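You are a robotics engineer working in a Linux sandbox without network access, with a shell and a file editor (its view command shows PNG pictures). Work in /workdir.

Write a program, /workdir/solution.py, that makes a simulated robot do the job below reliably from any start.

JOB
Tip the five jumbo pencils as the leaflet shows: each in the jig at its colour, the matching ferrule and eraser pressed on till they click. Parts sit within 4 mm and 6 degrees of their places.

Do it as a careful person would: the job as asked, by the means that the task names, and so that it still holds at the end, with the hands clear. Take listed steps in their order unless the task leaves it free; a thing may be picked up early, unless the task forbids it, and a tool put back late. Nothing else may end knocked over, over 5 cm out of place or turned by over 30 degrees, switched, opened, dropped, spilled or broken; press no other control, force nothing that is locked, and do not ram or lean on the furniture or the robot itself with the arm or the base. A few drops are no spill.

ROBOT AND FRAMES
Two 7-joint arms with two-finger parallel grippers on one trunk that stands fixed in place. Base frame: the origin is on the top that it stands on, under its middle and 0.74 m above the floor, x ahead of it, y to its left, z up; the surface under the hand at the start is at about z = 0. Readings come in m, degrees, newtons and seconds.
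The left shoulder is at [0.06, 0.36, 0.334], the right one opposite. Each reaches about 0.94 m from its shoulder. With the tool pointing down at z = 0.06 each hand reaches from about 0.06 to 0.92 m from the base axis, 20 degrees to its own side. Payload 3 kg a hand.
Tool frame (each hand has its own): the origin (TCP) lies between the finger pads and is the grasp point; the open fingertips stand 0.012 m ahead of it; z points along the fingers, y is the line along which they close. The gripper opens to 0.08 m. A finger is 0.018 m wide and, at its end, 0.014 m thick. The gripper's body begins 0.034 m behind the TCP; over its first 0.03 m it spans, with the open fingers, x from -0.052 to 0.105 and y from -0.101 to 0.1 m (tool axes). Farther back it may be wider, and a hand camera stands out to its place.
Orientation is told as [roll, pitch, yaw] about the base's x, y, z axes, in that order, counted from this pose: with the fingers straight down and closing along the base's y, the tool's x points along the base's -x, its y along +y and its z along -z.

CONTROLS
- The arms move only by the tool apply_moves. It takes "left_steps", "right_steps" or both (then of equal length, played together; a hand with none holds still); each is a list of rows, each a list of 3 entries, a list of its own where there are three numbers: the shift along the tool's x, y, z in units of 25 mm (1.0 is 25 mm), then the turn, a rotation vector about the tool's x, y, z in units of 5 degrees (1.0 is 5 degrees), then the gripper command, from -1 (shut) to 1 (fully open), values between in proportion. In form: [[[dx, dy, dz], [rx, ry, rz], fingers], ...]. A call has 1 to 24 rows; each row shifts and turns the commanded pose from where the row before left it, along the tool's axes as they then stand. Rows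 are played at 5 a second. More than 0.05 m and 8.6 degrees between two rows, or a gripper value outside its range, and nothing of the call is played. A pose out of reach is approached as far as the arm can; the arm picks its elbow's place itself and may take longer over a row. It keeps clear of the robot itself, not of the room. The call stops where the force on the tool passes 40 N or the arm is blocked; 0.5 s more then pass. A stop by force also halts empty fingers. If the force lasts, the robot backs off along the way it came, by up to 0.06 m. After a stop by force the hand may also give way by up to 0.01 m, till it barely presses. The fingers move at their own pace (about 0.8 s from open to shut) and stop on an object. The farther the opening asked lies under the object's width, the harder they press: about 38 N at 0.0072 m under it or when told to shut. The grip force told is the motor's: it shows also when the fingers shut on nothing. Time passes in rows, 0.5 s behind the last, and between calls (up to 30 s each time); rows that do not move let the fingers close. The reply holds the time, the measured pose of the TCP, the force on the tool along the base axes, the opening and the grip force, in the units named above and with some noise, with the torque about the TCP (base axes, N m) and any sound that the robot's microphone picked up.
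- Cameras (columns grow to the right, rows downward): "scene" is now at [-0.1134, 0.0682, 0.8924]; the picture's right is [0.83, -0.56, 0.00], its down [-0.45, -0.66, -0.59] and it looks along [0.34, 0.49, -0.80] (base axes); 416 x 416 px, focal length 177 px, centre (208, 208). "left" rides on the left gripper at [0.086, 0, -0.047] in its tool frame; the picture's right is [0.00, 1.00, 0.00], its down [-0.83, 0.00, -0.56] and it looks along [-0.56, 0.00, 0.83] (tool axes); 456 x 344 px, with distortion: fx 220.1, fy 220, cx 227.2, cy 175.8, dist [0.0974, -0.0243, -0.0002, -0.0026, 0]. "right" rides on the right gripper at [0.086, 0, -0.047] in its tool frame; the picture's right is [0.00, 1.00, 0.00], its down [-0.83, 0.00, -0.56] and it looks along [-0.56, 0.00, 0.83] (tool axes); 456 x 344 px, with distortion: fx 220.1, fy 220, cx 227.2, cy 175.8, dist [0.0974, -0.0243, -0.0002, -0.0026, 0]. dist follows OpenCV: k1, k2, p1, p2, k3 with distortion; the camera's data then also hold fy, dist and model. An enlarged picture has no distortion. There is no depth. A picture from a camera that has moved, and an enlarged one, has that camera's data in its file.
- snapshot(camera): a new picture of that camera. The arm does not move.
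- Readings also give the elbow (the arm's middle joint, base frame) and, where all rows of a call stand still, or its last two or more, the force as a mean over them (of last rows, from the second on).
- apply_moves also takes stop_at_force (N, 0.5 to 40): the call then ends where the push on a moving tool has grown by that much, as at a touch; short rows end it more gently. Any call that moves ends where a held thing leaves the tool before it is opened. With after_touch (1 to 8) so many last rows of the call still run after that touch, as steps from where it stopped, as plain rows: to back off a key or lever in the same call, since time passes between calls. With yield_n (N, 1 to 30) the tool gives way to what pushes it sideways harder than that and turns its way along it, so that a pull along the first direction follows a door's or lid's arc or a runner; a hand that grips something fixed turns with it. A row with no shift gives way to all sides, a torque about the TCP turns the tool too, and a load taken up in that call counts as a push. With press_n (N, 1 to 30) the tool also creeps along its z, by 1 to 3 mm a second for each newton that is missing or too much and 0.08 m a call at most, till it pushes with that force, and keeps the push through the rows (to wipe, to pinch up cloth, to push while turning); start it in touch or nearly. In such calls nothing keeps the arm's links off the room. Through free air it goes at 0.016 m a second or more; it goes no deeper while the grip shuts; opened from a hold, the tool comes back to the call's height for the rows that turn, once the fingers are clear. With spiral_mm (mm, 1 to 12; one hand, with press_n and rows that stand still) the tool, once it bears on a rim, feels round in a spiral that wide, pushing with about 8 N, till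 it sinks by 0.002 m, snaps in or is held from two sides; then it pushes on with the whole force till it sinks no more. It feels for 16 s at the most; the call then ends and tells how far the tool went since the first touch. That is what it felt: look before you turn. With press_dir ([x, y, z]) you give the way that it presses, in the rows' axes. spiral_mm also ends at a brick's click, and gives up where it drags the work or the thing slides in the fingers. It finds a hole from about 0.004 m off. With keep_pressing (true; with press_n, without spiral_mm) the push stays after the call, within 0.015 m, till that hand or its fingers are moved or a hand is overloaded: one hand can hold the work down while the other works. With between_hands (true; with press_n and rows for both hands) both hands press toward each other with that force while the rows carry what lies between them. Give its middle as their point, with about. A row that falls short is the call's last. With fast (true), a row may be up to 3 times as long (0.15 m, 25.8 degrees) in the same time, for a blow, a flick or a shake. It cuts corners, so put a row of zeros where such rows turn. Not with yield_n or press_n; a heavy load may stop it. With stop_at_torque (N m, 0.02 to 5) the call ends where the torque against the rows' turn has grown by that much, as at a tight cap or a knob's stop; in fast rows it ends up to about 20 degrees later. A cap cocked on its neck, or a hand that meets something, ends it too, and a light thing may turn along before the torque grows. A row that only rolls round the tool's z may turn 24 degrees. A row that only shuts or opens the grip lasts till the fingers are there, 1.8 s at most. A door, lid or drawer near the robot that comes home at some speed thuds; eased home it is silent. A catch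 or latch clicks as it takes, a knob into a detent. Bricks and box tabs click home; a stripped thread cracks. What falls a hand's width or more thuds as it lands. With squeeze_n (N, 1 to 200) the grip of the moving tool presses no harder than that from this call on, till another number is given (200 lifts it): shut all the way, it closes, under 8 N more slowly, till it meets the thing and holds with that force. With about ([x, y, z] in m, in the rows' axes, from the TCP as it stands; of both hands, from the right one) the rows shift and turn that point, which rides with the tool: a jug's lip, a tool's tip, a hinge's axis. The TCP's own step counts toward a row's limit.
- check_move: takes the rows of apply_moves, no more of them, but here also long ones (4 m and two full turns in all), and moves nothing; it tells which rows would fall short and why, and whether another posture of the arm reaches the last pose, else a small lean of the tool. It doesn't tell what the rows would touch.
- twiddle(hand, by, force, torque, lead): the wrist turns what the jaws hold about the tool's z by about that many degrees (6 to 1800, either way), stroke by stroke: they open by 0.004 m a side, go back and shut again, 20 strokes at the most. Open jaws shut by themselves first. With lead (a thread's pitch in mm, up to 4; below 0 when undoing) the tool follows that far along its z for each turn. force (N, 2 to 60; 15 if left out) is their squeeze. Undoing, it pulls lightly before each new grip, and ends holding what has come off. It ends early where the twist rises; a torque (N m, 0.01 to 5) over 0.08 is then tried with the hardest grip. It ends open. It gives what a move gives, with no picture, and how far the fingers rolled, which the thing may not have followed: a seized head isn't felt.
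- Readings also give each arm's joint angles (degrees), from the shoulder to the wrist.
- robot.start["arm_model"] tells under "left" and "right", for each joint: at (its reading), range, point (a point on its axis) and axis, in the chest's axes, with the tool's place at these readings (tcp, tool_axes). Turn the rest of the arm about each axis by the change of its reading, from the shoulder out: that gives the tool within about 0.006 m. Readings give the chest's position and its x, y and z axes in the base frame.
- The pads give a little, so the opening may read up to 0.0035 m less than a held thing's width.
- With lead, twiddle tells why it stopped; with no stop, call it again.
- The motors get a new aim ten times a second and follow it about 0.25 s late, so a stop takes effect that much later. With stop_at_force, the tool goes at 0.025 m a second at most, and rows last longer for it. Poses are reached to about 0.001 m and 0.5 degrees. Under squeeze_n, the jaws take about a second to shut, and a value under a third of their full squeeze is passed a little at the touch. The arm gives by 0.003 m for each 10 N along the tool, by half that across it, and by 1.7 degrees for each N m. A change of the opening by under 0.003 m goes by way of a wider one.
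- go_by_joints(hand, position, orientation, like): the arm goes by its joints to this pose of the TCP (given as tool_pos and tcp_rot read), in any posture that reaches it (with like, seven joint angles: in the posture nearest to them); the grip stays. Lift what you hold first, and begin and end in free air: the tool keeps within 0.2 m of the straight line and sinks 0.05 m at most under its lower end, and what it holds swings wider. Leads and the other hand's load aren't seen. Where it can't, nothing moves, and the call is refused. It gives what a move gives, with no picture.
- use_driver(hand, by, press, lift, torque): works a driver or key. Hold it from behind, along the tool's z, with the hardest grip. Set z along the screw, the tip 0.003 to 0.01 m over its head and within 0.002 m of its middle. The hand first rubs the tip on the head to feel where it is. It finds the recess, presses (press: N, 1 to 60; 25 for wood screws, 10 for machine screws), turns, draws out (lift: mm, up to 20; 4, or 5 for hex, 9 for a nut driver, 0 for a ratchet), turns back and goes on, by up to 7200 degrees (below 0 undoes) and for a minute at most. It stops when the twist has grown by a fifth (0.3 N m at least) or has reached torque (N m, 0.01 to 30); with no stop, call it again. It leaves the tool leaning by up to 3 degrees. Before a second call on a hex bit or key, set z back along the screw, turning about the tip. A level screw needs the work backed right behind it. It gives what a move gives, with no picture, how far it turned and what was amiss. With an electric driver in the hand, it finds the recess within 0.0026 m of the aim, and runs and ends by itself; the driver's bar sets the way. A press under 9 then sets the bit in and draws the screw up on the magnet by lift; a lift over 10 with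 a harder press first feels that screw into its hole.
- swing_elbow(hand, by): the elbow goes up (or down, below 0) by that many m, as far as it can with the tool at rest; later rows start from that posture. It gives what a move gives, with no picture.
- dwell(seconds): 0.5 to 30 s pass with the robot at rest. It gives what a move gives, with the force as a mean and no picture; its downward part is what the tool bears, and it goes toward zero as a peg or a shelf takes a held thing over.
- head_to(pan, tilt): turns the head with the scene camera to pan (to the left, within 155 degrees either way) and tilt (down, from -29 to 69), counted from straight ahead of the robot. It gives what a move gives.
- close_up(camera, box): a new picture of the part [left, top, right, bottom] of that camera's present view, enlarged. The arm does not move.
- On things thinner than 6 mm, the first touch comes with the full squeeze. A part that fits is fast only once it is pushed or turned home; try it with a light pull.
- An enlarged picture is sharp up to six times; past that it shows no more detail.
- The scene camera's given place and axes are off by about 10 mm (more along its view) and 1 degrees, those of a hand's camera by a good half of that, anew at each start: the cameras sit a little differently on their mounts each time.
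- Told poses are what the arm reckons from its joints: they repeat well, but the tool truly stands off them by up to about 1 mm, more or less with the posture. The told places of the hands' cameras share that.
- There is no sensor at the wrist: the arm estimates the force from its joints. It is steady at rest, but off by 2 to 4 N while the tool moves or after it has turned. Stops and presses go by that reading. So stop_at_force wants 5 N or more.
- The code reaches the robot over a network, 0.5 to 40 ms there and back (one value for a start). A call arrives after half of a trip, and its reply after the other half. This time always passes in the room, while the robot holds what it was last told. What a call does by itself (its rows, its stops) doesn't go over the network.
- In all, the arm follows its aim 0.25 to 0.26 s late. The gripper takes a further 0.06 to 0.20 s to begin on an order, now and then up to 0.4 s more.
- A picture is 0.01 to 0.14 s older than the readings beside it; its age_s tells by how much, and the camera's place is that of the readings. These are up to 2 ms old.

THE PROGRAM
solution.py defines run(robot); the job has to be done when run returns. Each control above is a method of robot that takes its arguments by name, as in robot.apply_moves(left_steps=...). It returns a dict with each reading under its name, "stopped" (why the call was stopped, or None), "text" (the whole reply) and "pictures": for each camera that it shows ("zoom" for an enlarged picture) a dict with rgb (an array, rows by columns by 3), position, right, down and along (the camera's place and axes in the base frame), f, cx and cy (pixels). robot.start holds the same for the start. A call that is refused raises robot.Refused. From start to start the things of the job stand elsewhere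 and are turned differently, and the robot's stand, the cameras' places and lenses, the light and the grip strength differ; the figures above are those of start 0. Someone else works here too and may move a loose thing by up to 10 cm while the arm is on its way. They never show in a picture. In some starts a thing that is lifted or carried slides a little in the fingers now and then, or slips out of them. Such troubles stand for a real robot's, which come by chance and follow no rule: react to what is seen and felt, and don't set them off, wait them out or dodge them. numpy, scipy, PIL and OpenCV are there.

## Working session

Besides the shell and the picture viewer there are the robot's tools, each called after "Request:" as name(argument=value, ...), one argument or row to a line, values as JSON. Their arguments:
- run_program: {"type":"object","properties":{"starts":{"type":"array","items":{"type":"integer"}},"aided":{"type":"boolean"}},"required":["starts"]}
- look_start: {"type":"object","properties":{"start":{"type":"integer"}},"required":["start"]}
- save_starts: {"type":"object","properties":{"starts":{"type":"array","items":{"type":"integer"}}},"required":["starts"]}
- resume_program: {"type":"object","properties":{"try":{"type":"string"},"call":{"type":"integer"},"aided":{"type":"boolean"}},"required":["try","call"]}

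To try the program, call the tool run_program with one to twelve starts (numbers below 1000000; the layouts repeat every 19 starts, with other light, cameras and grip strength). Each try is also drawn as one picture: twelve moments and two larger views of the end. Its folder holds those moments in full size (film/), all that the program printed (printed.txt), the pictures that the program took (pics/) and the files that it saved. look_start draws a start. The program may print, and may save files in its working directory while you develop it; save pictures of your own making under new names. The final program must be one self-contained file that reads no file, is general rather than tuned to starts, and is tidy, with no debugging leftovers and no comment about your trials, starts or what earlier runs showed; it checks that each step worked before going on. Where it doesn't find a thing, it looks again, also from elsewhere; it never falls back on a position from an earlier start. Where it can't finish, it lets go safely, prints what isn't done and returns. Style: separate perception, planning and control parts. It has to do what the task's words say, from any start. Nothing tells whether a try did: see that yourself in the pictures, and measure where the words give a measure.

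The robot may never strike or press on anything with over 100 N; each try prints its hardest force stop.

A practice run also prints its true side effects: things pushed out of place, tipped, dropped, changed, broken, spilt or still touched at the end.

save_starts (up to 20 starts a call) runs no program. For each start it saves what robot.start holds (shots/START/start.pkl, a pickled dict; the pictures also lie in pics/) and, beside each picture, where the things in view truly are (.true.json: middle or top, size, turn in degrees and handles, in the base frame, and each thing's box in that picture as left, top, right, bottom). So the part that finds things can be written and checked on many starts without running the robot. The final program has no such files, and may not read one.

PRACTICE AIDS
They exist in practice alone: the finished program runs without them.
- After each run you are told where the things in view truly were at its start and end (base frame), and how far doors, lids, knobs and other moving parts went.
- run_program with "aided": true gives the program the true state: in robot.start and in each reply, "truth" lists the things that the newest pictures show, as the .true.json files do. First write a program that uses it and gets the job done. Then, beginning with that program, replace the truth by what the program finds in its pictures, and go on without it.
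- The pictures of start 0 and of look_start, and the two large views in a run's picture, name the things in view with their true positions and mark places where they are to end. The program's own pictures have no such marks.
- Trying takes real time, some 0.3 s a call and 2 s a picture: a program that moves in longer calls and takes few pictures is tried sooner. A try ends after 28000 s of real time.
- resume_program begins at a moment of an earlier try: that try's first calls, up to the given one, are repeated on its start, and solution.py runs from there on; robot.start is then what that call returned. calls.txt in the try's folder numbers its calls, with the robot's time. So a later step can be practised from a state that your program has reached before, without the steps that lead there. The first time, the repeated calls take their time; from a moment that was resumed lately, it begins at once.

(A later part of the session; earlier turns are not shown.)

```bash
cd /workdir && ls && wc -l src/*.py && cat mk.sh && cat dev/ed.py && cat src/1_model.py src/2_views.py
```

```text
__pycache__
dev
mk.sh
mont.py
pics
runs
shots
solution.py
src
start0
surv.py
  452 src/1_model.py
  217 src/2_views.py
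  143 src/3_rods.py
  199 src/4_bench.py
  218 src/5_motion.py
  297 src/6_grips.py
  188 src/7_control.py
  359 src/8_job.py
 2073 total
#!/bin/sh
# mk.sh        -> final program ; mk.sh dev [extra files] -> with the logging wrapper
if [ "$1" = dev ]; then shift; cat src/*.py dev/wrap.py "$@" > solution.py; else cat src/*.py > solution.py; fi
python -m py_compile solution.py
def sub(path, old, new):
    s = open(path).read(); assert s.count(old) == 1, (path, old, s.count(old)); open(path, 'w').write(s.replace(old, new))
def between(path, a, b, new):
    s = open(path).read(); i = s.index(a); j = s.index(b, i) if b else len(s); open(path, 'w').write(s[:i] + new + s[j:])
import glob
M,V,R,B,O,G,C,J=sorted(glob.glob('/workdir/src/*.py'))
"""Tip five jumbo pencils: stand each in the jig at its colour, then press on ferrules and erasers.

The file has five parts: models, perception, planning, control and the job itself.
Lengths are in metres and angles in degrees, in the base frame unless said otherwise.
"""
import itertools
from collections import Counter
from dataclasses import dataclass, field, replace
from functools import cached_property, lru_cache

import cv2
import numpy as np
from scipy.optimize import least_squares
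from scipy.spatial.distance import cdist
from scipy.spatial.transform import Rotation

# ======================================================================================
# Models: geometry, the parts, the robot and the bench
# ======================================================================================

X, Y, UP = np.eye(3)
UPRIGHT = 0.85   # a rod whose axis rises more steeply than this stands; otherwise it lies


class Mishap(Exception):
    """A step could not be planned, or did not turn out as intended."""


class NoWay(Mishap):
    """An arm cannot get where it was to go; nothing has been disturbed."""


def unit(vector):
    return vector / np.linalg.norm(vector, axis=-1, keepdims=True)


def turn(axis, degrees):
    """Rotation matrix about a unit axis (a stack of them for an array of angles)."""
    return Rotation.from_rotvec(np.multiply.outer(np.radians(degrees), axis)).as_matrix()


def angle_between(a, b):
    return np.degrees(np.arccos(np.clip(unit(a) @ unit(b), -1, 1)))


def axes_along(axis):
    """Axes whose z is the given direction and whose y is level."""
    level = np.cross(UP, axis)
    level = unit(level) if np.linalg.norm(level) > 1e-6 else Y
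    return np.column_stack([np.cross(level, axis), level, axis])


@dataclass(frozen=True, eq=False)
class Pose:
    p: np.ndarray
    R: np.ndarray = field(default_factory=lambda: np.eye(3))

    def __matmul__(self, other):
        return Pose(self.p + self.R @ other.p, self.R @ other.R)

    def inverse(self):
        return Pose(-self.R.T @ self.p, self.R.T)

    def apply(self, points):
        return np.asarray(points) @ self.R.T + self.p

    def shifted(self, by):
        return Pose(self.p + by, self.R)


@dataclass(frozen=True, eq=False)
class Solid:
    """A box whose cross-section is grown by a radius; with no width, a cylinder along its z."""
    pose: Pose
    half: tuple
    radius: float = 0.0

    @staticmethod
    def cylinder(start, end, radius):
        start, end = np.asarray(start, float), np.asarray(end, float)
        pose = Pose((start + end) / 2, axes_along(unit(end - start)))
        return Solid(pose, (0, 0, np.linalg.norm(end - start) / 2), radius)

    @staticmethod
    def slab(foot, size, radius=0.0):
        return Solid(foot.shifted(UP * size[2] / 2), tuple(np.divide(size, 2)), radius)

    @property
    def top(self):
        return self.pose.p[2] + self.half[2]

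    def distance(self, points):
        return rounded_box_distance((points - self.pose.p) @ self.pose.R, self.half, self.radius)


def rounded_box_distance(local_points, half, radius):
    x, y, z = np.moveaxis(np.abs(local_points) - half, -1, 0)
    return _corner_distance(_corner_distance(x, y) - radius, z)


def _corner_distance(a, b):
    return np.hypot(np.maximum(a, 0), np.maximum(b, 0)) + np.minimum(np.maximum(a, b), 0)


@dataclass(frozen=True)
class Patch:
    """A stretch of a rod that has one tint."""
    circles: tuple             # (height, radius) of the circles that bound it
    finish: str = "paint"
    shown_below: float = 1.0   # above this, another patch covers its outline
    swell: float = 0.00005     # how much thicker or thinner it may look

    def tint(self, colour, height):
        """Close to the bench, which it mirrors, yellow metal looks as dull as brass."""
        if self.finish == "metal" and colour == "yellow" and height < 0.05:
            return "brass"
        return "wood" if self.finish == "wood" else colour


@dataclass(frozen=True, eq=False)
class Kind:
    """A sort of part. All are round rods; heights count from the rod's foot."""
    name: str
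    radius: float
    length: float
    seat: float      # height of the foot over the bench once assembled
    entry: float     # how far it goes into or onto its mate
    bare: float      # length at the foot that the fingers leave free
    slide: float     # how far it may slide out of the fingers unnoticed
    patches: tuple


COLOURS = ("red", "yellow", "green", "blue", "purple")   # along the jig, as the leaflet has it
PENCIL = Kind("pencil", 0.0066, 0.138, 0.006, 0.030, 0.108, 0.0235,
              (Patch(((0, 0.0065), (0.130, 0.0065)), shown_below=0.129, swell=0.001),
               Patch(((0.130, 0.0054), (0.137, 0.0054), (0.138, 0.0045)), "wood"),
               Patch(((0.138, 0.002),))))
FERRULE = Kind("ferrule", 0.007, 0.018, 0.136, 0.008, 0.007, 0.0045,
               (Patch(((0, 0.0068), (0.018, 0.0068)), "metal"),))
ERASER = Kind("eraser", 0.0055, 0.021, 0.146, 0.008, 0.0115, 0.0045,
              (Patch(((0, 0.0045), (0.001, 0.0054), (0.020, 0.0054), (0.021, 0.0045))),))
KINDS = (PENCIL, FERRULE, ERASER)                        # in the order of the leaflet's steps

JIG_SIZE = (0.052, 0.248, 0.036)
JIG_EARS_SIZE = (0.028, 0.288, 0.009)
JIG_PITCH = 0.048
LABEL_SIZE = (0.012, 0.028)
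LABEL_OFFSET = -0.018
BLOCK_SIZE = (0.216, 0.060, 0.032)
BLOCK_PITCH = 0.042
BLOCK_FLOOR = 0.008
BOARD_SIZE = (0.216, 0.090, 0.012)
LEAFLET_SIZE = (0.193, 0.420, 0.265)
MAST = [Solid.cylinder((0, 0, 0), (0, 0, 0.09), 0.054),   # the stand of the scene camera
        Solid(Pose(np.array([0.01, 0, 0.096])), (0.062, 0.026, 0.016), 0.005),
        Solid.cylinder((0, 0, 0.11), (-0.15, 0, 0.95), 0.034)]


def jig_point(colour, across=0.0, height=JIG_SIZE[2]):
    """A point at the station of that colour, in the jig's own frame."""
    return np.array([across, (2 - COLOURS.index(colour)) * JIG_PITCH, height])


@dataclass(eq=False)
class Part:
    """Its pose lies at the middle of its foot, z along it; None while its place is unknown."""
    kind: Kind
    colour: str
    pose: Pose = None
    fitted: bool = False
    sense: int = 0   # a tip's ends look alike, yet one alone clicks: its foot (1), its top (-1)

    def __str__(self):
        return f"{self.colour} {self.kind.name}"

    @property
    def axis(self):
        return self.pose.R[:, 2]

    @property
    def upright(self):
        return self.axis[2] > UPRIGHT

    @property
    def inverted(self):
        return self.upright and self.sense < 0

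    @property
    def stacked(self):
        return self.upright and self.pose.p[2] > PENCIL.bare

    @property
    def span(self):
        """The stretch of its length to go by in pictures."""
        if self.stacked:
            return self.kind.entry, 1
        return (self.kind.length - 0.05 if self.upright else -1), 1

    @property
    def middle(self):
        return self.at(self.kind.length / 2)

    @property
    def ends(self):
        return np.array([self.at(0), self.at(self.kind.length)])

    @property
    def poses(self):
        """The poses to grip it by: plumb if it stands; if a tip lies, with either end as foot."""
        if self.upright:
            return [Pose(self.at(self.kind.bare + 0.01) - UP * (self.kind.bare + 0.01))]
        ends = np.maximum(self.ends, (-np.inf, -np.inf, self.kind.radius))
        both = [Pose(foot, axes_along(unit(top - foot))) for foot, top in (ends, ends[::-1])]
        if self.kind is PENCIL or self.sense:
            return [both[int(self.sense < 0)]]
        return both

    def note(self, pose):
        """Take a new pose. What is known of its ends holds if it is still about where it was."""
        now = replace(self, pose=pose)
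        stayed = pose and self.pose and np.linalg.norm(now.middle - self.middle) < 0.03
        self.sense *= round(now.axis @ self.axis) if stayed else 0
        self.pose = pose

    def at(self, height):
        return self.pose.p + self.axis * height

    def solid(self):
        return Solid.cylinder(*self.ends, self.kind.radius + 0.0015)


@dataclass
class Bench:
    """What is known of the things around the robot."""
    parts: list
    jig: Pose = None
    leaflets: list = field(default_factory=list)
    trays: list = field(default_factory=list)     # the pencil block and the tip board
    clutter: list = field(default_factory=list)

    def part(self, kind, colour):
        return next(p for p in self.parts if p.kind is kind and p.colour == colour)

    def stack(self, part):
        """The parts of the same colour that go under this one, from the jig up."""
        return [self.part(kind, part.colour) for kind in KINDS[:KINDS.index(part.kind)]]

    def seat(self, part):
        return Pose(self.jig.apply(jig_point(part.colour, height=part.kind.seat)))

    def loose_tips(self):
        return [part for part in self.parts
                if part.kind is not PENCIL and part.pose is not None and not part.fitted]

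    def tips_near(self, parts):
        """The other loose tips that may be in the way of these parts, the nearest first."""
        distances = {tip: min((np.linalg.norm(tip.middle - p.middle) for p in parts), default=1)
                     for tip in self.loose_tips() if tip not in parts}
        return sorted((tip for tip in distances if distances[tip] < 0.06), key=distances.get)

    def ready_parts(self):
        """The parts that are still to be fitted and have all that goes under them in place."""
        return [part for part in self.parts
                if not part.fitted and all(under.fitted for under in self.stack(part))]

    def seated_solids(self, part):
        """The other parts that may be in their seats by the time this one is due."""
        return [replace(other, pose=self.seat(other)).solid() for other in self.parts
                if other.kind.seat < part.kind.seat
                or other.kind is part.kind and other.colour != part.colour]

    def jig_solids(self):
        if self.jig is None:
            return []
        return [Solid.slab(self.jig, size, 0.0005) for size in (JIG_SIZE, JIG_EARS_SIZE)]

    def block_holes(self):
        return [block.pose.apply(X * step * BLOCK_PITCH) for block in self.trays
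                if block.top > BOARD_SIZE[2] + 0.005 for step in range(-2, 3)]

    def walls(self):
        """Bounds for the arms: the bench's depth, and their own room or that of the kit."""
        across = 0.0 if self.jig is None else self.jig.p[1]
        middles = (X * 1.71, X * -1.3, Y * (1 + max(0.7, across + 0.55)),
                   Y * (-1 + min(-0.7, across - 0.7)))
        return [Solid(Pose(middle), (1, 1, 2)) for middle in middles]

    def furniture(self):
        return MAST + self.walls() + self.jig_solids() + self.leaflets + self.trays + self.clutter

    def part_solids(self, without=()):
        names = [str(part) for part in without]
        return [p.solid() for p in self.parts if p.pose is not None and str(p) not in names]

    def solids(self, without=()):
        return self.furniture() + self.part_solids(without)

    def rested(self, kind, pose):
        """A part's pose, raised if it was seen lower than the surface under it allows."""
        middle = pose.apply(UP * kind.length / 2)
        if pose.R[2, 2] > UPRIGHT:
            return pose.shifted(UP * max(0, -pose.p[2]))
        return pose.shifted(UP * np.clip(self.ground(middle) + kind.radius - middle[2], 0, 0.004))

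    def ground(self, point):
        """Height of the surface under a point."""
        spot = np.array([point[0], point[1], 0.004])
        return max([s.top for s in self.jig_solids() + self.trays if s.distance(spot) < -s.radius],
                   default=0.0)


def leaflet_solids(foot):
    """The two leaning faces of a tent card."""
    depth, width, height = LEAFLET_SIZE
    lean = np.degrees(np.arctan2(depth / 2, height))
    half = (0.002, width / 2 + 0.004, np.hypot(depth / 2, height) / 2 + 0.008)
    return [Solid(foot @ Pose(np.array([side * depth / 4, 0, height / 2]), turn(Y, -side * lean)),
                  half, 0.006) for side in (-1, 1)]


FULL_OPENING = 0.08
FINGERTIP = 0.012
FINGER_HALF_WIDTH = 0.009
PAD_CORNER = (0.009, 0.0094, 0.0109)
TOOL_DOWN = np.diag([-1.0, 1.0, -1.0])
CAMERA_MOUNT = Pose(np.array([0.086, 0, -0.047]), turn(Y, -34.2) @ turn(UP, 90))
# The robot's own guard keeps these balls (x, y, z, radius) round the hand off the arms' feet.
GUARDED = np.array([(0, 0.08, -0.055, 0.041), (0, -0.08, -0.055, 0.041),
                    (-0.008, 0, -0.06, 0.063), (0.084, 0, -0.068, 0.041)])


def tool_axes(yaw, pitch):
    """Tool pointing down; a positive pitch leans the hand away from its camera's side."""
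    return turn(UP, yaw) @ turn(Y, pitch) @ TOOL_DOWN


def _box_skin(x, y, z, spacing):
    ticks = [np.linspace(a, b, int(np.ceil((b - a) / spacing)) + 1) for a, b in (x, y, z)]
    grid = np.stack(np.meshgrid(*ticks, indexing="ij"), -1)
    skin = np.ones(grid.shape[:3], bool)
    skin[1:-1, 1:-1, 1:-1] = False
    return grid[skin]


def finger_points(opening):
    """Points on the finger at +y, in the tool frame."""
    width = (-FINGER_HALF_WIDTH, FINGER_HALF_WIDTH)
    return np.vstack([_box_skin(width, (0, 0.0145), (-0.009, FINGERTIP), 0.0055),
                      _box_skin((-0.01, 0.01), (0.008, 0.021), (-0.019, -0.012), 0.008),
                      _box_skin((-0.011, 0.011), (0.01, 0.026), (-0.036, -0.022), 0.008)
                      ]) + Y * opening / 2


@lru_cache(maxsize=None)
def hand_points(opening):
    """Points on the hand in the tool frame, and the margin that each has to keep."""
    finger = finger_points(opening)
    body = np.vstack([_box_skin((-0.019, 0.019), (-0.1, 0.1), (-0.066, -0.036), 0.0125),
                      _box_skin((-0.029, 0.029), (-0.1, 0.1), (-0.16, -0.08), 0.017),
                      _box_skin((-0.052, -0.03), (-0.016, 0.016), (-0.098, -0.048), 0.012),
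                      _box_skin((-0.075, -0.04), (-0.08, 0.08), (-0.14, -0.13), 0.02),
                      _box_skin((0.03, 0.08), (-0.005, 0.005), (-0.09, -0.074), 0.012),
                      CAMERA_MOUNT.apply(_box_skin((-0.012, 0.012), (-0.012, 0.012),
                                                   (-0.028, -0.004), 0.012))])
    points = np.vstack([finger, finger * (1, -1, 1), body])
    return points, np.r_[np.zeros(2 * len(finger)), np.full(len(body), 0.004)]


class ArmModel:
    """Kinematics and bulk of an arm. The left one is the mirror image of the right one."""

    UPPER = np.array([0.0825, 0, 0.316])
    FORE = np.array([-0.0825, 0, 0.384])
    HAND = np.array([-0.088, 0, 0.207])
    # Balls (x, y, z, radius) that fill the links, in the frames of `_frames`.
    BALLS = (((0, 0, -0.3, 0.07), (0, 0, -0.24, 0.066), (0, 0, -0.18, 0.062), (0, 0, -0.12, 0.062),
              (-0.07, 0, -0.3, 0.095)),
             ((0, 0.06, 0, 0.065), (0, -0.06, 0, 0.065), (0, 0.035, -0.07, 0.06),
              (0, -0.035, -0.07, 0.06)),
             ((0, 0, 0.08, 0.07), (0, 0, 0.16, 0.062), (0.03, 0, 0.24, 0.07),
              (0.0825, 0.055, 0.316, 0.06), (0.0825, -0.055, 0.316, 0.06)),
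             ((0, 0, -0.3, 0.065), (0, 0, -0.22, 0.06), (0, 0.05, -0.14, 0.045),
              (0, -0.05, -0.14, 0.045), (0, 0.07, -0.07, 0.042), (0, -0.07, -0.07, 0.042),
              (0, 0.075, 0, 0.054), (0, -0.075, 0, 0.054), (0, 0.035, 0, 0.054),
              (0, -0.035, 0, 0.054), (0, 0, 0, 0.055)),
             ((-0.044, 0, 0, 0.054), (-0.088, 0, -0.035, 0.05), (-0.088, 0, 0.01, 0.048),
              (-0.088, 0, 0.045, 0.047), (-0.088, 0, 0.075, 0.047)))
    TRUNK = slice(0, 9)        # the balls of base and shoulder
    WRIST = slice(-10, None)   # the balls next to the hand

    def __init__(self, description, chest):
        self.shoulder = np.add(chest, description["point"][0])
        self.limits = np.array(description["range"])
        self.side = np.sign(self.shoulder[1])
        self.feet = [Solid.slab(Pose(self.shoulder * (1, side, 0) - X * 0.045),
                                (0.112, 0.02, 0.14), 0.072) for side in (1, -1)]
        self._mirror = np.diag([1.0, -self.side, 1.0])

    def _frames(self, joints):
        turns = Rotation.from_rotvec(np.radians(joints)[:, None] * [UP, Y, UP, Y, UP, Y, UP])
        first, second, third, fourth, fifth, sixth, seventh = turns.as_matrix()
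        origin = np.zeros(3)
        upper = first @ second @ third
        fore = upper @ fourth
        wrist = upper @ self.UPPER + fore @ self.FORE
        hand = fore @ fifth @ sixth
        return [Pose(origin), Pose(origin, first), Pose(origin, upper), Pose(wrist, fore @ fifth),
                Pose(wrist, hand), Pose(wrist + hand @ self.HAND, hand @ seventh)]

    def tool(self, joints):
        tool = self._frames(joints)[-1]
        return Pose(self._mirror @ tool.p + self.shoulder, self._mirror @ tool.R @ self._mirror)

    def balls(self, joints):
        centres = [frame.apply(np.array(balls)[:, :3])
                   for frame, balls in zip(self._frames(joints), self.BALLS)]
        radii = np.array([ball[3] for balls in self.BALLS for ball in balls])
        return np.vstack(centres) @ self._mirror + self.shoulder, radii

    def postures(self, tool, margin=4.0):
        """Joint angles that reach a tool pose, one row each, found by stepping the last joint."""
        last = np.arange(self.limits[6, 0], self.limits[6, 1], 3.0)
        hand = self._mirror @ tool.R @ self._mirror @ turn(UP, -last)
        wrist = self._mirror @ (tool.p - self.shoulder) - hand @ self.HAND
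        upper, fore = np.linalg.norm(self.UPPER), np.linalg.norm(self.FORE)
        bend = ((wrist ** 2).sum(1) - upper ** 2 - fore ** 2) / (2 * upper * fore)
        fourth = np.degrees(np.arccos(np.clip(bend, -1, 1))) + angle_between(self.UPPER, self.FORE)
        in_fore = turn(Y, -fourth) @ self.UPPER + self.FORE
        in_hand = np.einsum("nji,nj->ni", hand, wrist)
        fold = in_fore[:, 2] / np.hypot(in_hand[:, 0], in_hand[:, 2])
        rows = np.flatnonzero((np.abs(bend) < 0.96) & (np.abs(fold) < 1))
        if not len(rows):
            return np.empty((0, 7))
        sense = np.repeat([1, -1], len(rows))
        rows = np.tile(rows, 2)
        last, hand, fourth, in_fore, in_hand, fold = (
            values[rows] for values in (last, hand, fourth, in_fore, in_hand, fold))
        sixth = np.degrees(sense * np.arccos(fold) - np.arctan2(in_hand[:, 0], in_hand[:, 2]))
        folded = np.einsum("nij,nj->ni", turn(Y, sixth), in_hand)
        fifth = np.degrees(np.arctan2(0, in_fore[:, 0]) - np.arctan2(folded[:, 1], folded[:, 0]))
        arm = hand @ turn(Y, -sixth) @ turn(UP, -fifth) @ turn(Y, -fourth)
        shoulder = np.degrees([np.arctan2(arm[:, 1, 2], arm[:, 0, 2]),
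                               np.arccos(np.clip(arm[:, 2, 2], -1, 1)),
                               np.arctan2(arm[:, 2, 1], -arm[:, 2, 0])]).T
        joints = np.column_stack([shoulder, fourth, fifth, sixth, last])
        joints = np.vstack([joints, joints * (1, -1, 1, 1, 1, 1, 1) + (180, 0, 180, 0, 0, 0, 0)])
        joints[:, :6] = (joints[:, :6] + 180) % 360 - 180
        return joints[self.slack(joints).min(1) > margin]

    def slack(self, joints):
        """How far each joint is from its nearer limit."""
        return np.minimum(joints - self.limits[:, 0], self.limits[:, 1] - joints)


# ======================================================================================
# Perception: pictures, and what can be told from them
# ======================================================================================

# First and last hue, and least saturation.
TINTS = {"red": (335, 14, 0.42), "wood": (14, 42, 0.3), "brass": (24, 68, 0.45),
         "yellow": (24, 68, 0.45), "green": (85, 175, 0.26), "blue": (195, 248, 0.28),
         "purple": (252, 325, 0.27)}


@dataclass
class Lens:
    """What has been learnt of a hand camera."""
    gains: np.ndarray = None               # undo its colour cast
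    correction: Pose = Pose(np.zeros(3))   # how it sits on its mount
    level: float = 0.0                     # how much higher it is than its arm reckons


@dataclass(eq=False)
class View:
    """An undistorted picture of a hand camera."""
    rgb: np.ndarray
    f: float
    centre: np.ndarray
    told: Pose
    lens: Lens
    opening: float

    @property
    def pose(self):
        return (self.told @ self.lens.correction).shifted(UP * self.lens.level)

    @property
    def tool(self):
        return (self.told @ CAMERA_MOUNT.inverse()).shifted(UP * self.lens.level)

    @property
    def size(self):
        return self.rgb.shape[1::-1]

    def depth(self, points):
        return self.pose.inverse().apply(points)[..., 2]

    def project(self, points):
        local = self.pose.inverse().apply(points)
        return self.centre + self.f * local[..., :2] / np.maximum(local[..., 2:], 1e-3)

    def shows(self, points):
        pixels = self.project(points)
        return ((pixels > 1) & (pixels < np.subtract(self.size, 2))).all(-1)

    def sees(self, points):
        """Which points are in the picture and not behind a finger."""
        column, row = self.project(points).round().clip(0, np.subtract(self.size, 1)).astype(int).T
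        return self.shows(points) & self.unhidden[row, column]

    def on_level(self, pixels, height):
        """Where the rays through these pixels meet a level plane."""
        slopes = (np.asarray(pixels) - self.centre) / self.f
        rays = np.insert(slopes, 2, 1, axis=-1) @ self.pose.R.T
        return self.pose.p + rays * (height - self.pose.p[2]) / rays[..., 2:]

    def _smoothed(self, rgb):
        return cv2.GaussianBlur(rgb * np.float32(self.lens.gains / 255), (0, 0), 0.7)

    def sample(self, pixels):
        """The colours at a two-dimensional grid of pixels."""
        left, top = np.clip(pixels.min((0, 1)).astype(int) - 6, 0, np.subtract(self.size, 1))
        right, bottom = np.maximum(pixels.max((0, 1)).astype(int) + 7, 1)
        return cv2.remap(self._smoothed(self.rgb[top:bottom, left:right]),
                         np.float32(pixels - (left, top)), None, cv2.INTER_CUBIC,
                         borderMode=cv2.BORDER_REPLICATE).clip(0)

    @cached_property
    def brightness(self):
        return np.float16(np.log(self._smoothed(self.rgb).max(2) + 0.05))

    @cached_property
    def tints(self):
        """For each pixel, a bit for each of the tints that it has."""
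        hue, saturation, value = cv2.split(cv2.cvtColor(self._smoothed(self.rgb),
                                                        cv2.COLOR_RGB2HSV))
        golden = hue + 50 * saturation > 72
        bits = np.zeros(hue.shape, np.uint8)
        for bit, (name, (first, last, least)) in enumerate(TINTS.items()):
            mask = ((hue - first) % 360 < (last - first) % 360) & (saturation > least) \
                & (saturation * value > 0.06 * least) \
                & {"yellow": golden, "wood": ~golden}.get(name, True)
            mask = cv2.medianBlur(np.uint8(mask), 3)
            bits |= cv2.morphologyEx(mask, cv2.MORPH_CLOSE, np.ones((5, 5))) << bit
        return bits

    def mask(self, tint):
        return self.tints & (1 << list(TINTS).index(tint)) > 0

    @cached_property
    def unhidden(self):
        """The pixels that the hand's own fingers do not cover."""
        free = np.ones(self.rgb.shape[:2], np.uint8)
        for side in (-1, 1):
            pixels = self.project(self.tool.apply(finger_points(self.opening) * (1, side, 1)))
            hull = cv2.convexHull(pixels.astype(np.int32))
            cv2.fillConvexPoly(free, hull, 0)
            cv2.polylines(free, [hull], True, 0, 1 + int(0.4 * self.opening * self.f))
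        return free.astype(bool)


def grey_balance(rgb):
    """Gains that turn the bench, which fills most of a wide picture, to neutral grey."""
    pixels = cv2.blur(rgb.astype(np.float32), (5, 5)).reshape(-1, 3) + 1
    return np.median(pixels[:, 1:2] / pixels, axis=0)


def stitch(wide, tiles, scale):
    """One large view from a wide picture and enlarged tiles of it, each with its own exposure."""
    rgb = cv2.resize(wide.rgb, None, fx=scale, fy=scale)
    whole = replace(wide, rgb=rgb, f=wide.f * scale, centre=(wide.centre + 0.5) * scale - 0.5)
    rough = rgb.copy()
    for tile in tiles:
        corners = np.float32([(0, 0), (1, 0), (1, 1), (0, 1)]) * np.float32(tile.size)
        placed = np.float32(whole.project(tile.on_level(corners, 0)))
        onto = cv2.getPerspectiveTransform(corners, placed)
        sharp = cv2.warpPerspective(tile.rgb, onto, whole.size)
        inside = cv2.warpPerspective(np.ones(tile.rgb.shape[:2]), onto, whole.size) > 0.999
        gain = np.median((rough[inside] + 1.0) / (sharp[inside] + 1.0))
        rgb[inside] = np.clip(sharp[inside] * gain + 0.5, 0, 255)
    return whole


def contours(mask):
    found, _ = cv2.findContours(mask.astype(np.uint8), cv2.RETR_EXTERNAL, cv2.CHAIN_APPROX_NONE)
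    return [outline[:, 0] for outline in found]


# --- The jig, which also serves to calibrate the cameras

def label_spots(view):
    """(colour, pixel) of each patch that has the size of a label on the jig's top."""
    for colour in COLOURS:
        for outline in contours(view.mask(colour)):
            if len(outline) < 40:
                continue
            edge = view.on_level(outline, JIG_SIZE[2])
            flat = np.float32(edge[:, :2] * 1000)
            sides, moments = np.sort(cv2.minAreaRect(flat)[1]), cv2.moments(flat)
            if view.shows(edge).all() and np.abs(sides / 1000 - LABEL_SIZE).max() < 0.003 \
                    and moments["m00"] > 0.85 * sides.prod():
                middle = np.array([moments["m10"], moments["m01"]]) / moments["m00"] / 1000
                yield colour, view.project(np.r_[middle, JIG_SIZE[2]])


def labels_of(view, spots, jig, tolerance):
    """The spots that lie where a jig at this pose has its labels."""
    return [(colour, pixel) for colour, pixel in spots if np.linalg.norm(
        view.on_level(pixel, JIG_SIZE[2]) - jig.apply(jig_point(colour, LABEL_OFFSET))) < tolerance]


def find_jig(views):
    """The jig's rough pose, from the view that shows most of its row of labels; or None."""
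    best, most = None, 3
    for view in views:
        spots = list(label_spots(view))
        for (first, a), (second, b) in itertools.combinations(spots, 2):
            if first == second:
                continue
            a, b = view.on_level([a, b], JIG_SIZE[2])
            axes = np.column_stack([np.cross(unit(a - b), UP), unit(a - b), UP])
            jig = Pose(a - axes @ jig_point(first, LABEL_OFFSET), axes)
            count = len(labels_of(view, spots, jig, 0.004))
            if count > most:
                best, most = jig, count
    return best


def pad_corner(view, side):
    """The outer corner of a dark finger pad: its place on the tool and its pixel."""
    corner = np.array(PAD_CORNER) + Y * view.opening / 2
    steps = np.linspace(-0.005, 0.005, 101)
    grid = (corner + steps[:, None, None] * UP + steps[None, :, None] * Y) * (1, side, 1)
    patch = cv2.GaussianBlur(view.sample(view.project(view.tool.apply(grid))).max(2), (0, 0), 1.5)
    row = np.gradient(patch[:, :30].mean(1)).argmax()
    column = np.gradient(patch[:20].mean(0))[:80].argmax()
    return corner * (1, side, 1), view.project(view.tool.apply(grid[row, column]))


def calibrate(lens, jig_views, finger_views, rough_jig):
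    """Correct a lens till its views agree on the jig's labels and on the hand's own fingers.

    Gives the jig's pose.
    """
    labels = [(view, jig_point(colour, LABEL_OFFSET), pixel) for view in jig_views
              for colour, pixel in labels_of(view, label_spots(view), rough_jig, 0.04)]
    if len({view for view, _, _ in labels}) < 4:
        raise Mishap("the jig's labels were seen too seldom to calibrate a camera")

    def adopt(values):
        lens.correction = Pose(values[:3], Rotation.from_rotvec(values[3:6]).as_matrix())
        lens.level = values[6]
        return rough_jig @ Pose(np.r_[values[7:9], 0], turn(UP, np.degrees(values[9])))

    def miss(view, point, pixel):
        return (view.project(point) - pixel) * view.depth(point) / view.f

    def errors(values, corners):
        jig = adopt(values)
        misses = [miss(view, jig.apply(point), pixel) for view, point, pixel in labels] \
            + [3 * miss(view, view.tool.apply(point), pixel) for view, point, pixel in corners]
        return np.r_[np.ravel(misses) / 0.0003, values[:3] / 0.015, values[6] / 0.001]

    rough = least_squares(errors, np.zeros(10), x_scale=0.01, loss="soft_l1", args=([],))
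    corners = [(view, *pad_corner(view, side)) for view in finger_views for side in (-1, 1)]
    fine = least_squares(errors, rough.x, x_scale=0.01, loss="soft_l1", args=(corners,))
    if np.median(np.abs(fine.fun)) > 2:
        raise Mishap("the views of the jig do not agree")
    return adopt(fine.x)
```

```bash
cd /workdir && cat src/3_rods.py
```

```text
# --- The parts, found by laying their outlines over the pictures

@dataclass(frozen=True)
class Leeway:
    """How far a part may be from a guess: shifted, turned about its x, and tipped about its y."""
    across: float
    up: float
    swing: float
    tip: float
    reach: float = 0.006   # how far from the guessed outline an edge is looked for


STANDING = Leeway(0.01, 0.001, 0.1, 0.1)
LEANING = Leeway(0.01, 0.001, 1.5, 1.5)
LYING = Leeway(0.01, 0.002, 40, 3)
SEATED = Leeway(0.003, 0.002, 0.3, 0.3)
MATE = Leeway(0.0015, 0.0007, 0.3, 0.3, reach=0.0035)
HELD = Leeway(0.0015, 0.003, 0.3, 3)


@dataclass
class Sighting:
    kind: Kind
    pose: Pose
    match: float   # the share of its outline that the pictures bear out

    @property
    def middle(self):
        return self.pose.apply(UP * self.kind.length / 2)


@dataclass
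class Edge:
    """The outline of a patch in one view, and how far outside it the picture has its edge."""
    view: View
    patch: Patch
    points: np.ndarray
    normals: np.ndarray
    offsets: np.ndarray

    def shifts(self, pose, others):
        """How far the outline moves outward from one pose of the rod to each of the others."""
        points = np.array([each.apply(self.points) for each in (pose, *others)])
        pixels = self.view.project(points)
        outward = ((pixels[1:] - pixels[0]) * self.normals).sum(2)
        return (outward * self.view.depth(points[0]) / self.view.f).T


def credible(sightings):
    """Those that the pictures bear out well enough, the best first."""
    return sorted((s for s in sightings if s.match > 0.4), key=lambda s: -s.match)


def outline_points(view, patch, pose, span):
    """Points along a patch's outline in a view (in the rod's frame), and the outline's normals."""
    around = turn(UP, np.arange(0, 360, 10)) @ X
    rims = np.vstack([around * radius + UP * height for height, radius in patch.circles])
    pixels = view.project(pose.apply(rims))
    hull = cv2.convexHull(np.float32(pixels), returnPoints=False)[:, 0]
    hull = np.r_[hull, hull[0]]
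    sides = np.diff(pixels[hull], axis=0)
    way = np.r_[0, np.cumsum(np.linalg.norm(sides, axis=1))]
    marks = np.arange(0.1, way[-1], 0.001 * view.f / view.depth(pose.apply(rims)).mean())
    points = np.column_stack([np.interp(marks, way, values) for values in rims[hull].T])
    along = sides[np.searchsorted(way, marks) - 1]
    wanted = (span[0] <= points[:, 2]) & (points[:, 2] <= min(span[1], patch.shown_below)) \
        & view.sees(pose.apply(points))
    return points[wanted], unit(along[wanted, ::-1] * (1, -1))


def edge_offsets(view, colour, points, normals, reach):
    """How far beyond each outline point its colour ends; NaN if that is not within reach."""
    steps = np.arange(-reach, reach, 0.0001)
    per_metre = normals * (view.f / view.depth(points))[:, None]
    probes = np.float32(view.project(points)[:, None] + steps[:, None] * per_metre[:, None])
    inside = cv2.remap(view.mask(colour).view(np.uint8), probes, None, cv2.INTER_NEAREST)
    last = np.cumsum(inside - 0.2, axis=1).argmax(1)
    shades = np.sqrt(view.sample(probes) + 0.05)
    change = np.linalg.norm(np.gradient(cv2.blur(shades, (3, 1)), axis=1), axis=2)
    sharpest = (change * np.exp(-((steps - steps[last, None] - 0.0003) / 0.0015) ** 4)).argmax(1)
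    return np.where((last > 0) & (last < len(steps) - 1), steps[sharpest], np.nan)


def find_edges(views, kind, colour, pose, span, reach):
    for view, patch in itertools.product(views, kind.patches):
        ends = pose.apply(np.outer((0, kind.length), UP))
        if view.depth(ends).min() > 0.02 and view.shows(np.linspace(*ends, 5)).any():
            points, normals = outline_points(view, patch, pose, span)
            if len(points):
                yield Edge(view, patch, points, normals, edge_offsets(
                    view, patch.tint(colour, pose.p[2]), pose.apply(points), normals, reach))


def robust_step(slopes, offsets, values):
    """The change of values, each expected within one of zero, that best explains the offsets."""
    slopes, offsets = slopes[np.isfinite(offsets)] / 0.001, offsets[np.isfinite(offsets)] / 0.001
    weights = np.ones(len(offsets))
    for _ in range(10):
        step = np.linalg.solve(slopes.T * weights @ slopes + np.eye(len(values)),
                               slopes.T * weights @ offsets - values)
        weights = (1 + (3 * (slopes @ step - offsets)) ** 2) ** -0.7
    return step


def fit_rod(views, kind, colour, guess, leeway, span=(-1, 1)):
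    """Move a part's outline from a guess onto the pictures; span limits the length that counts."""
    pivot = UP * min(kind.bare + 0.01, kind.length / 2 if leeway.swing > 5 else 1)
    scale = np.array([leeway.across, leeway.across, leeway.up, leeway.swing, leeway.tip])

    def pose_at(values):
        change = values * scale
        axes = guess.R @ Rotation.from_rotvec([*change[3:], 0], degrees=True).as_matrix()
        return Pose(guess.apply(pivot) + change[:3] - axes @ pivot, axes)

    best = np.zeros(5)
    for share in (1, 0.8, 0.6, 0.4):
        pose = pose_at(best)
        edges = list(find_edges(views, kind, colour, pose, span, max(leeway.reach * share, 0.003)))
        if not edges:
            return Sighting(kind, guess, 0.0)
        nudged = [pose_at(best + nudge) for nudge in 0.01 * np.eye(5)]
        slopes = np.vstack([edge.shifts(pose, nudged) / 0.01 for edge in edges])
        swells = np.repeat(np.diag([edge.patch.swell for edge in edges]),
                           [len(edge.points) for edge in edges], axis=0)
        offsets = np.concatenate([edge.offsets for edge in edges])
        step = robust_step(np.c_[slopes, swells], offsets, np.pad(best, (0, len(edges))))
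        best = best + step[:5]
    misses = np.nan_to_num(slopes @ step[:5] - offsets, nan=1.0)
    return Sighting(kind, pose_at(best), np.exp(-(misses / 0.0012) ** 2).mean())


def identify(views, colour, spot, ground, kinds=(FERRULE, ERASER)):
    """The best reading of a small patch of colour as each of these kinds, standing or lying."""
    foot = np.r_[spot[:2], ground]
    standing = replace(STANDING, up=0.004) if ground else STANDING
    for kind in kinds:
        tries = [fit_rod(views, kind, colour, Pose(foot), standing)]
        for axis in turn(UP, [0, 45, 90, 135]) @ X:
            guess = Pose(foot + UP * kind.radius - axis * kind.length / 2, axes_along(axis))
            tries.append(fit_rod(views, kind, colour, guess, LYING))
        yield max(tries, key=lambda sighting: sighting.match)
```

```bash
cd /workdir && cat src/4_bench.py
```

```text
# --- The whole bench, from a row of views from above

class TopView:
    """Maps of the bench: what the views agree on at a given height."""

    CELL = 0.002

    def __init__(self, views):
        self.views = views
        across = [view.pose.p[1] for view in views]
        self._corner = np.array([-0.08, min(across) - 0.3])
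        self._shape = (420, int((max(across) - min(across) + 0.55) / self.CELL))

    def point(self, cells, height=0.0):
        return np.insert(self._corner + np.multiply(cells, self.CELL), 2, height, axis=-1)

    def _layer(self, view, image, height):
        pixels = np.float32([(0, 0), (1, 0), (1, 1), (0, 1)]) * np.float32(view.size)
        cells = (view.on_level(pixels, height)[:, :2] - self._corner) / self.CELL
        onto = cv2.getPerspectiveTransform(pixels, np.float32(cells[:, ::-1]))
        return cv2.warpPerspective(cv2.blur(np.float32(image), (3, 3)), onto, self._shape[::-1])

    def votes(self, mask_of, height):
        """The share of the views that have each cell within their mask."""
        votes = sum(self._layer(v, mask_of(v) & v.unhidden, height) for v in self.views)
        return votes / np.maximum(sum(self._layer(v, v.unhidden, height) for v in self.views), 1.3)

    def edges(self, image_of, height):
        """Which way an image rises across its edges, in x and in y, and where it was seen."""
        total, count = 0.0, 0.0
        for view in self.views:
            seen = cv2.erode(self._layer(view, view.unhidden, height), np.ones((7, 7))) > 0.99
            layer = cv2.GaussianBlur(self._layer(view, image_of(view), height), (0, 0), 1.2)
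            slope = np.array(np.gradient(layer))
            total, count = total + seen * slope / (np.hypot(*slope) + 0.04), count + seen
        return np.float32([*total / np.maximum(count, 1), count > 0])

    def peaks(self, score, least, apart):
        """The cells where a score is highest, best first."""
        score = score.copy()
        while score.max() > least:
            cell = np.unravel_index(score.argmax(), score.shape)
            cv2.circle(score, (int(cell[1]), int(cell[0])), int(apart / self.CELL), 0, -1)
            yield cell

    def outlines(self, edges, corners, yaws, least):
        """Poses at which a chain of corners (anticlockwise round the bright side) lies on edges."""
        reach = int(np.linalg.norm(corners, axis=1).max() / self.CELL) + 2
        best, best_yaw = np.zeros((2, *self._shape), np.float32)
        for yaw in yaws:
            chain = np.array(corners) @ turn(UP, yaw)[:2, :2].T / self.CELL + reach
            kernel = np.zeros((2 * reach + 1, 2 * reach + 1, 3), np.float32)
            for a, b in zip(chain, chain[1:]):
                rows, columns = np.linspace(a, b, int(np.linalg.norm(b - a))).round().astype(int).T
                np.add.at(kernel, (rows, columns), np.r_[unit(b - a)[::-1] * (-1, 1), -0.2])
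            kernel /= np.linalg.norm(kernel, axis=2).sum()
            score = sum(cv2.filter2D(edges[i], -1, kernel[..., i], borderType=cv2.BORDER_CONSTANT)
                        for i in range(3))
            best_yaw[score > best], best = yaw, np.maximum(score, best)
        return [Pose(self.point(cell), turn(UP, best_yaw[cell]))
                for cell in self.peaks(best, least, 0.35)]

    def cover(self, solids, margin):
        """The cells over which any of these solids stands."""
        covered = np.zeros(self._shape, np.uint8)
        signs = np.array(list(itertools.product((-1, 1), repeat=3)))
        for solid in solids:
            corners = solid.pose.apply(signs * np.add(solid.half, solid.radius + margin))
            cells = (corners[:, :2] - self._corner)[:, ::-1] / self.CELL
            cv2.fillConvexPoly(covered, cv2.convexHull(cells.round().astype(np.int32)), 1)
        return covered.astype(bool)


def brightness(view):
    return view.brightness


def find_leaflets(top):
    """The tent cards, by the long straight edge on which their front stands."""
    depth, width, _ = LEAFLET_SIZE
    fronts = top.outlines(top.edges(brightness, 0.0), [(0, width / 2), (0, -width / 2)],
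                          np.arange(-40, 40.1, 1.0), 0.15)
    return [solid for front in fronts if front.p[0] > 0.2
            for solid in leaflet_solids(front @ Pose(X * depth / 2))]


def find_trays(top):
    """The wooden pencil block and the pale tip board."""
    trays = []
    for size, image_of in ((BLOCK_SIZE, lambda view: view.mask("wood")), (BOARD_SIZE, brightness)):
        corners = np.array([(1, 1), (-1, 1), (-1, -1), (1, -1), (1, 1)]) * size[:2] / 2
        found = top.outlines(top.edges(image_of, size[2]), corners, np.arange(0, 180, 2), 0.1)
        trays += [Solid.slab(foot, size, 0.0005) for foot in found[:1]]
    return trays


def low_votes(top, colour):
    """Where the colour is on the bench or on one of the low things on it."""
    return np.max([top.votes(lambda view: view.mask(colour), height)
                   for height in (0.008, 0.018, 0.03, 0.042)], axis=0)


def standing_out(votes):
    """Keeps the patches that are no larger than a part."""
    return cv2.blur(votes, (5, 5)) - 1.5 * cv2.blur(votes, (21, 21))


def find_in_seat(views, bench, part):
    """The pose of a part if the views show it in its seat, with nothing on it; or None."""
    seated = replace(part, pose=bench.seat(part))
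    seen = fit_rod(views, part.kind, part.colour, seated.pose, SEATED, seated.span)
    near = np.linalg.norm(seen.middle - seated.middle) < 0.004
    return seen.pose if near and credible([seen]) else None


def find_pencil(top, colour, bench, taken):
    """The pose of a pencil: in the block, standing elsewhere, or lying; or None."""
    votes = np.mean([top.votes(lambda view: view.mask(colour), height)
                     for height in np.linspace(0.045, 0.125, 6)], axis=0)
    peaks = itertools.islice(top.peaks(standing_out(votes * ~taken), 0.12, 0.02), 3)
    tries = [fit_rod(top.views, PENCIL, colour, Pose(np.r_[spot[:2], BLOCK_FLOOR]),
                     Leeway(0.01, 0.003, 0.5, 0.5), span=(0.09, 1))
             for spot in [*map(top.point, peaks), *bench.block_holes()]]
    for patch in contours(low_votes(top, colour) * ~taken > 0.55):
        if 0.07 < max(cv2.minAreaRect(patch)[1]) * top.CELL < 0.17:
            line = cv2.fitLine(np.float32(patch[:, ::-1]), cv2.DIST_L2, 0, 0.01, 0.01)[:, 0]
            for axis in np.outer((1, -1), np.r_[line[:2], 0]):
                guess = Pose(top.point(line[2:], 0.012) - axis * 0.065, axes_along(axis))
                tries.append(fit_rod(top.views, PENCIL, colour, guess,
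                                     Leeway(0.02, 0.02, 10, 15, reach=0.012)))
    return next((bench.rested(PENCIL, sighting.pose) for sighting in credible(tries)), None)


def find_tips(top, colour, bench, taken):
    """The poses of the loose ferrule and eraser of a colour, by kind; no two at the same spot."""
    score = standing_out(low_votes(top, colour) * ~taken)
    spots = [top.point(cell) for cell in itertools.islice(top.peaks(score, 0.25, 0.012), 5)]
    tries = [sighting for spot in spots
             for sighting in identify(top.views, colour, spot, bench.ground(spot))]
    chosen = []
    for sighting in credible(tries):
        if not any(sighting.kind is other.kind
                   or np.linalg.norm(sighting.middle - other.middle) < 0.009 for other in chosen):
            chosen.append(sighting)
    return {sighting.kind: bench.rested(sighting.kind, sighting.pose) for sighting in chosen}


def find_clutter(top, taken):
    """Boxes round the coloured things that do not belong to the job.

    A thing reaches as high as the views agree on edges above it.
    """
    votes = np.maximum(*(top.votes(lambda view: view.tints > 0, height) for height in (0.01, 0.02)))
    ground = cv2.morphologyEx(np.uint8((votes > 0.6) & ~taken), cv2.MORPH_OPEN, np.ones((4, 4)))
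    ground = cv2.morphologyEx(ground, cv2.MORPH_CLOSE, np.ones((13, 13)))
    heights = np.arange(0.01, 0.15, 0.006)
    layers = np.array([np.hypot(*top.edges(brightness, height)[:2]) for height in heights])
    boxes = []
    for patch in contours(ground):
        (column, row), sides, angle = cv2.minAreaRect(patch)
        foot = Pose(top.point((row, column)), turn(UP, -angle))
        size = np.array([sides[1], sides[0], 0]) * top.CELL
        agreement = np.sort(layers[:, top.cover([Solid.slab(foot, size)], 0.004)])[:, -12]
        height = heights[agreement > 0.87 * agreement.max()].max(initial=0.035) + 0.004
        boxes.append(Solid.slab(foot, size + UP * height, 0.003))
    return boxes


def read_bench(views, bench):
    """Bring all that is known of the bench up to date; gives the parts seen in their seats."""
    if len(views) < 3:
        raise Mishap("too little of the bench was seen")
    top = TopView(views)
    bench.leaflets = find_leaflets(top) or bench.leaflets
    bench.trays = find_trays(top)
    seated = {}
    for part in bench.parts:
        if pose := find_in_seat(views, bench, part):
            seated |= {under: bench.seat(under) for under in bench.stack(part)} | {part: pose}
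    taken = top.cover(bench.leaflets, -0.008)
    pencils = [bench.part(PENCIL, colour) for colour in COLOURS]
    for pencil in pencils:
        pencil.fitted = pencil in seated or bench.part(FERRULE, pencil.colour).fitted
        pencil.pose = bench.seat(pencil) if pencil.fitted \
            else find_pencil(top, pencil.colour, bench, taken)
    labels = Solid(bench.jig @ Pose(jig_point("green", LABEL_OFFSET)), (0.006, JIG_SIZE[1] / 2, 0))
    taken |= top.cover([pencil.solid() for pencil in pencils if pencil.pose] + [labels], 0.001)
    for colour in COLOURS:
        tips = [bench.part(kind, colour) for kind in (FERRULE, ERASER)]
        found = {} if tips[-1] in seated else find_tips(top, colour, bench, taken)
        for tip in tips:
            tip.fitted &= tip in seated or tip.kind not in found
            if not tip.fitted:
                tip.note(seated.get(tip) or found.get(tip.kind))
    known = MAST + bench.jig_solids() + bench.leaflets + bench.trays + bench.part_solids()
    bench.clutter = find_clutter(top, top.cover(known, 0.008))
    return set(seated)
```

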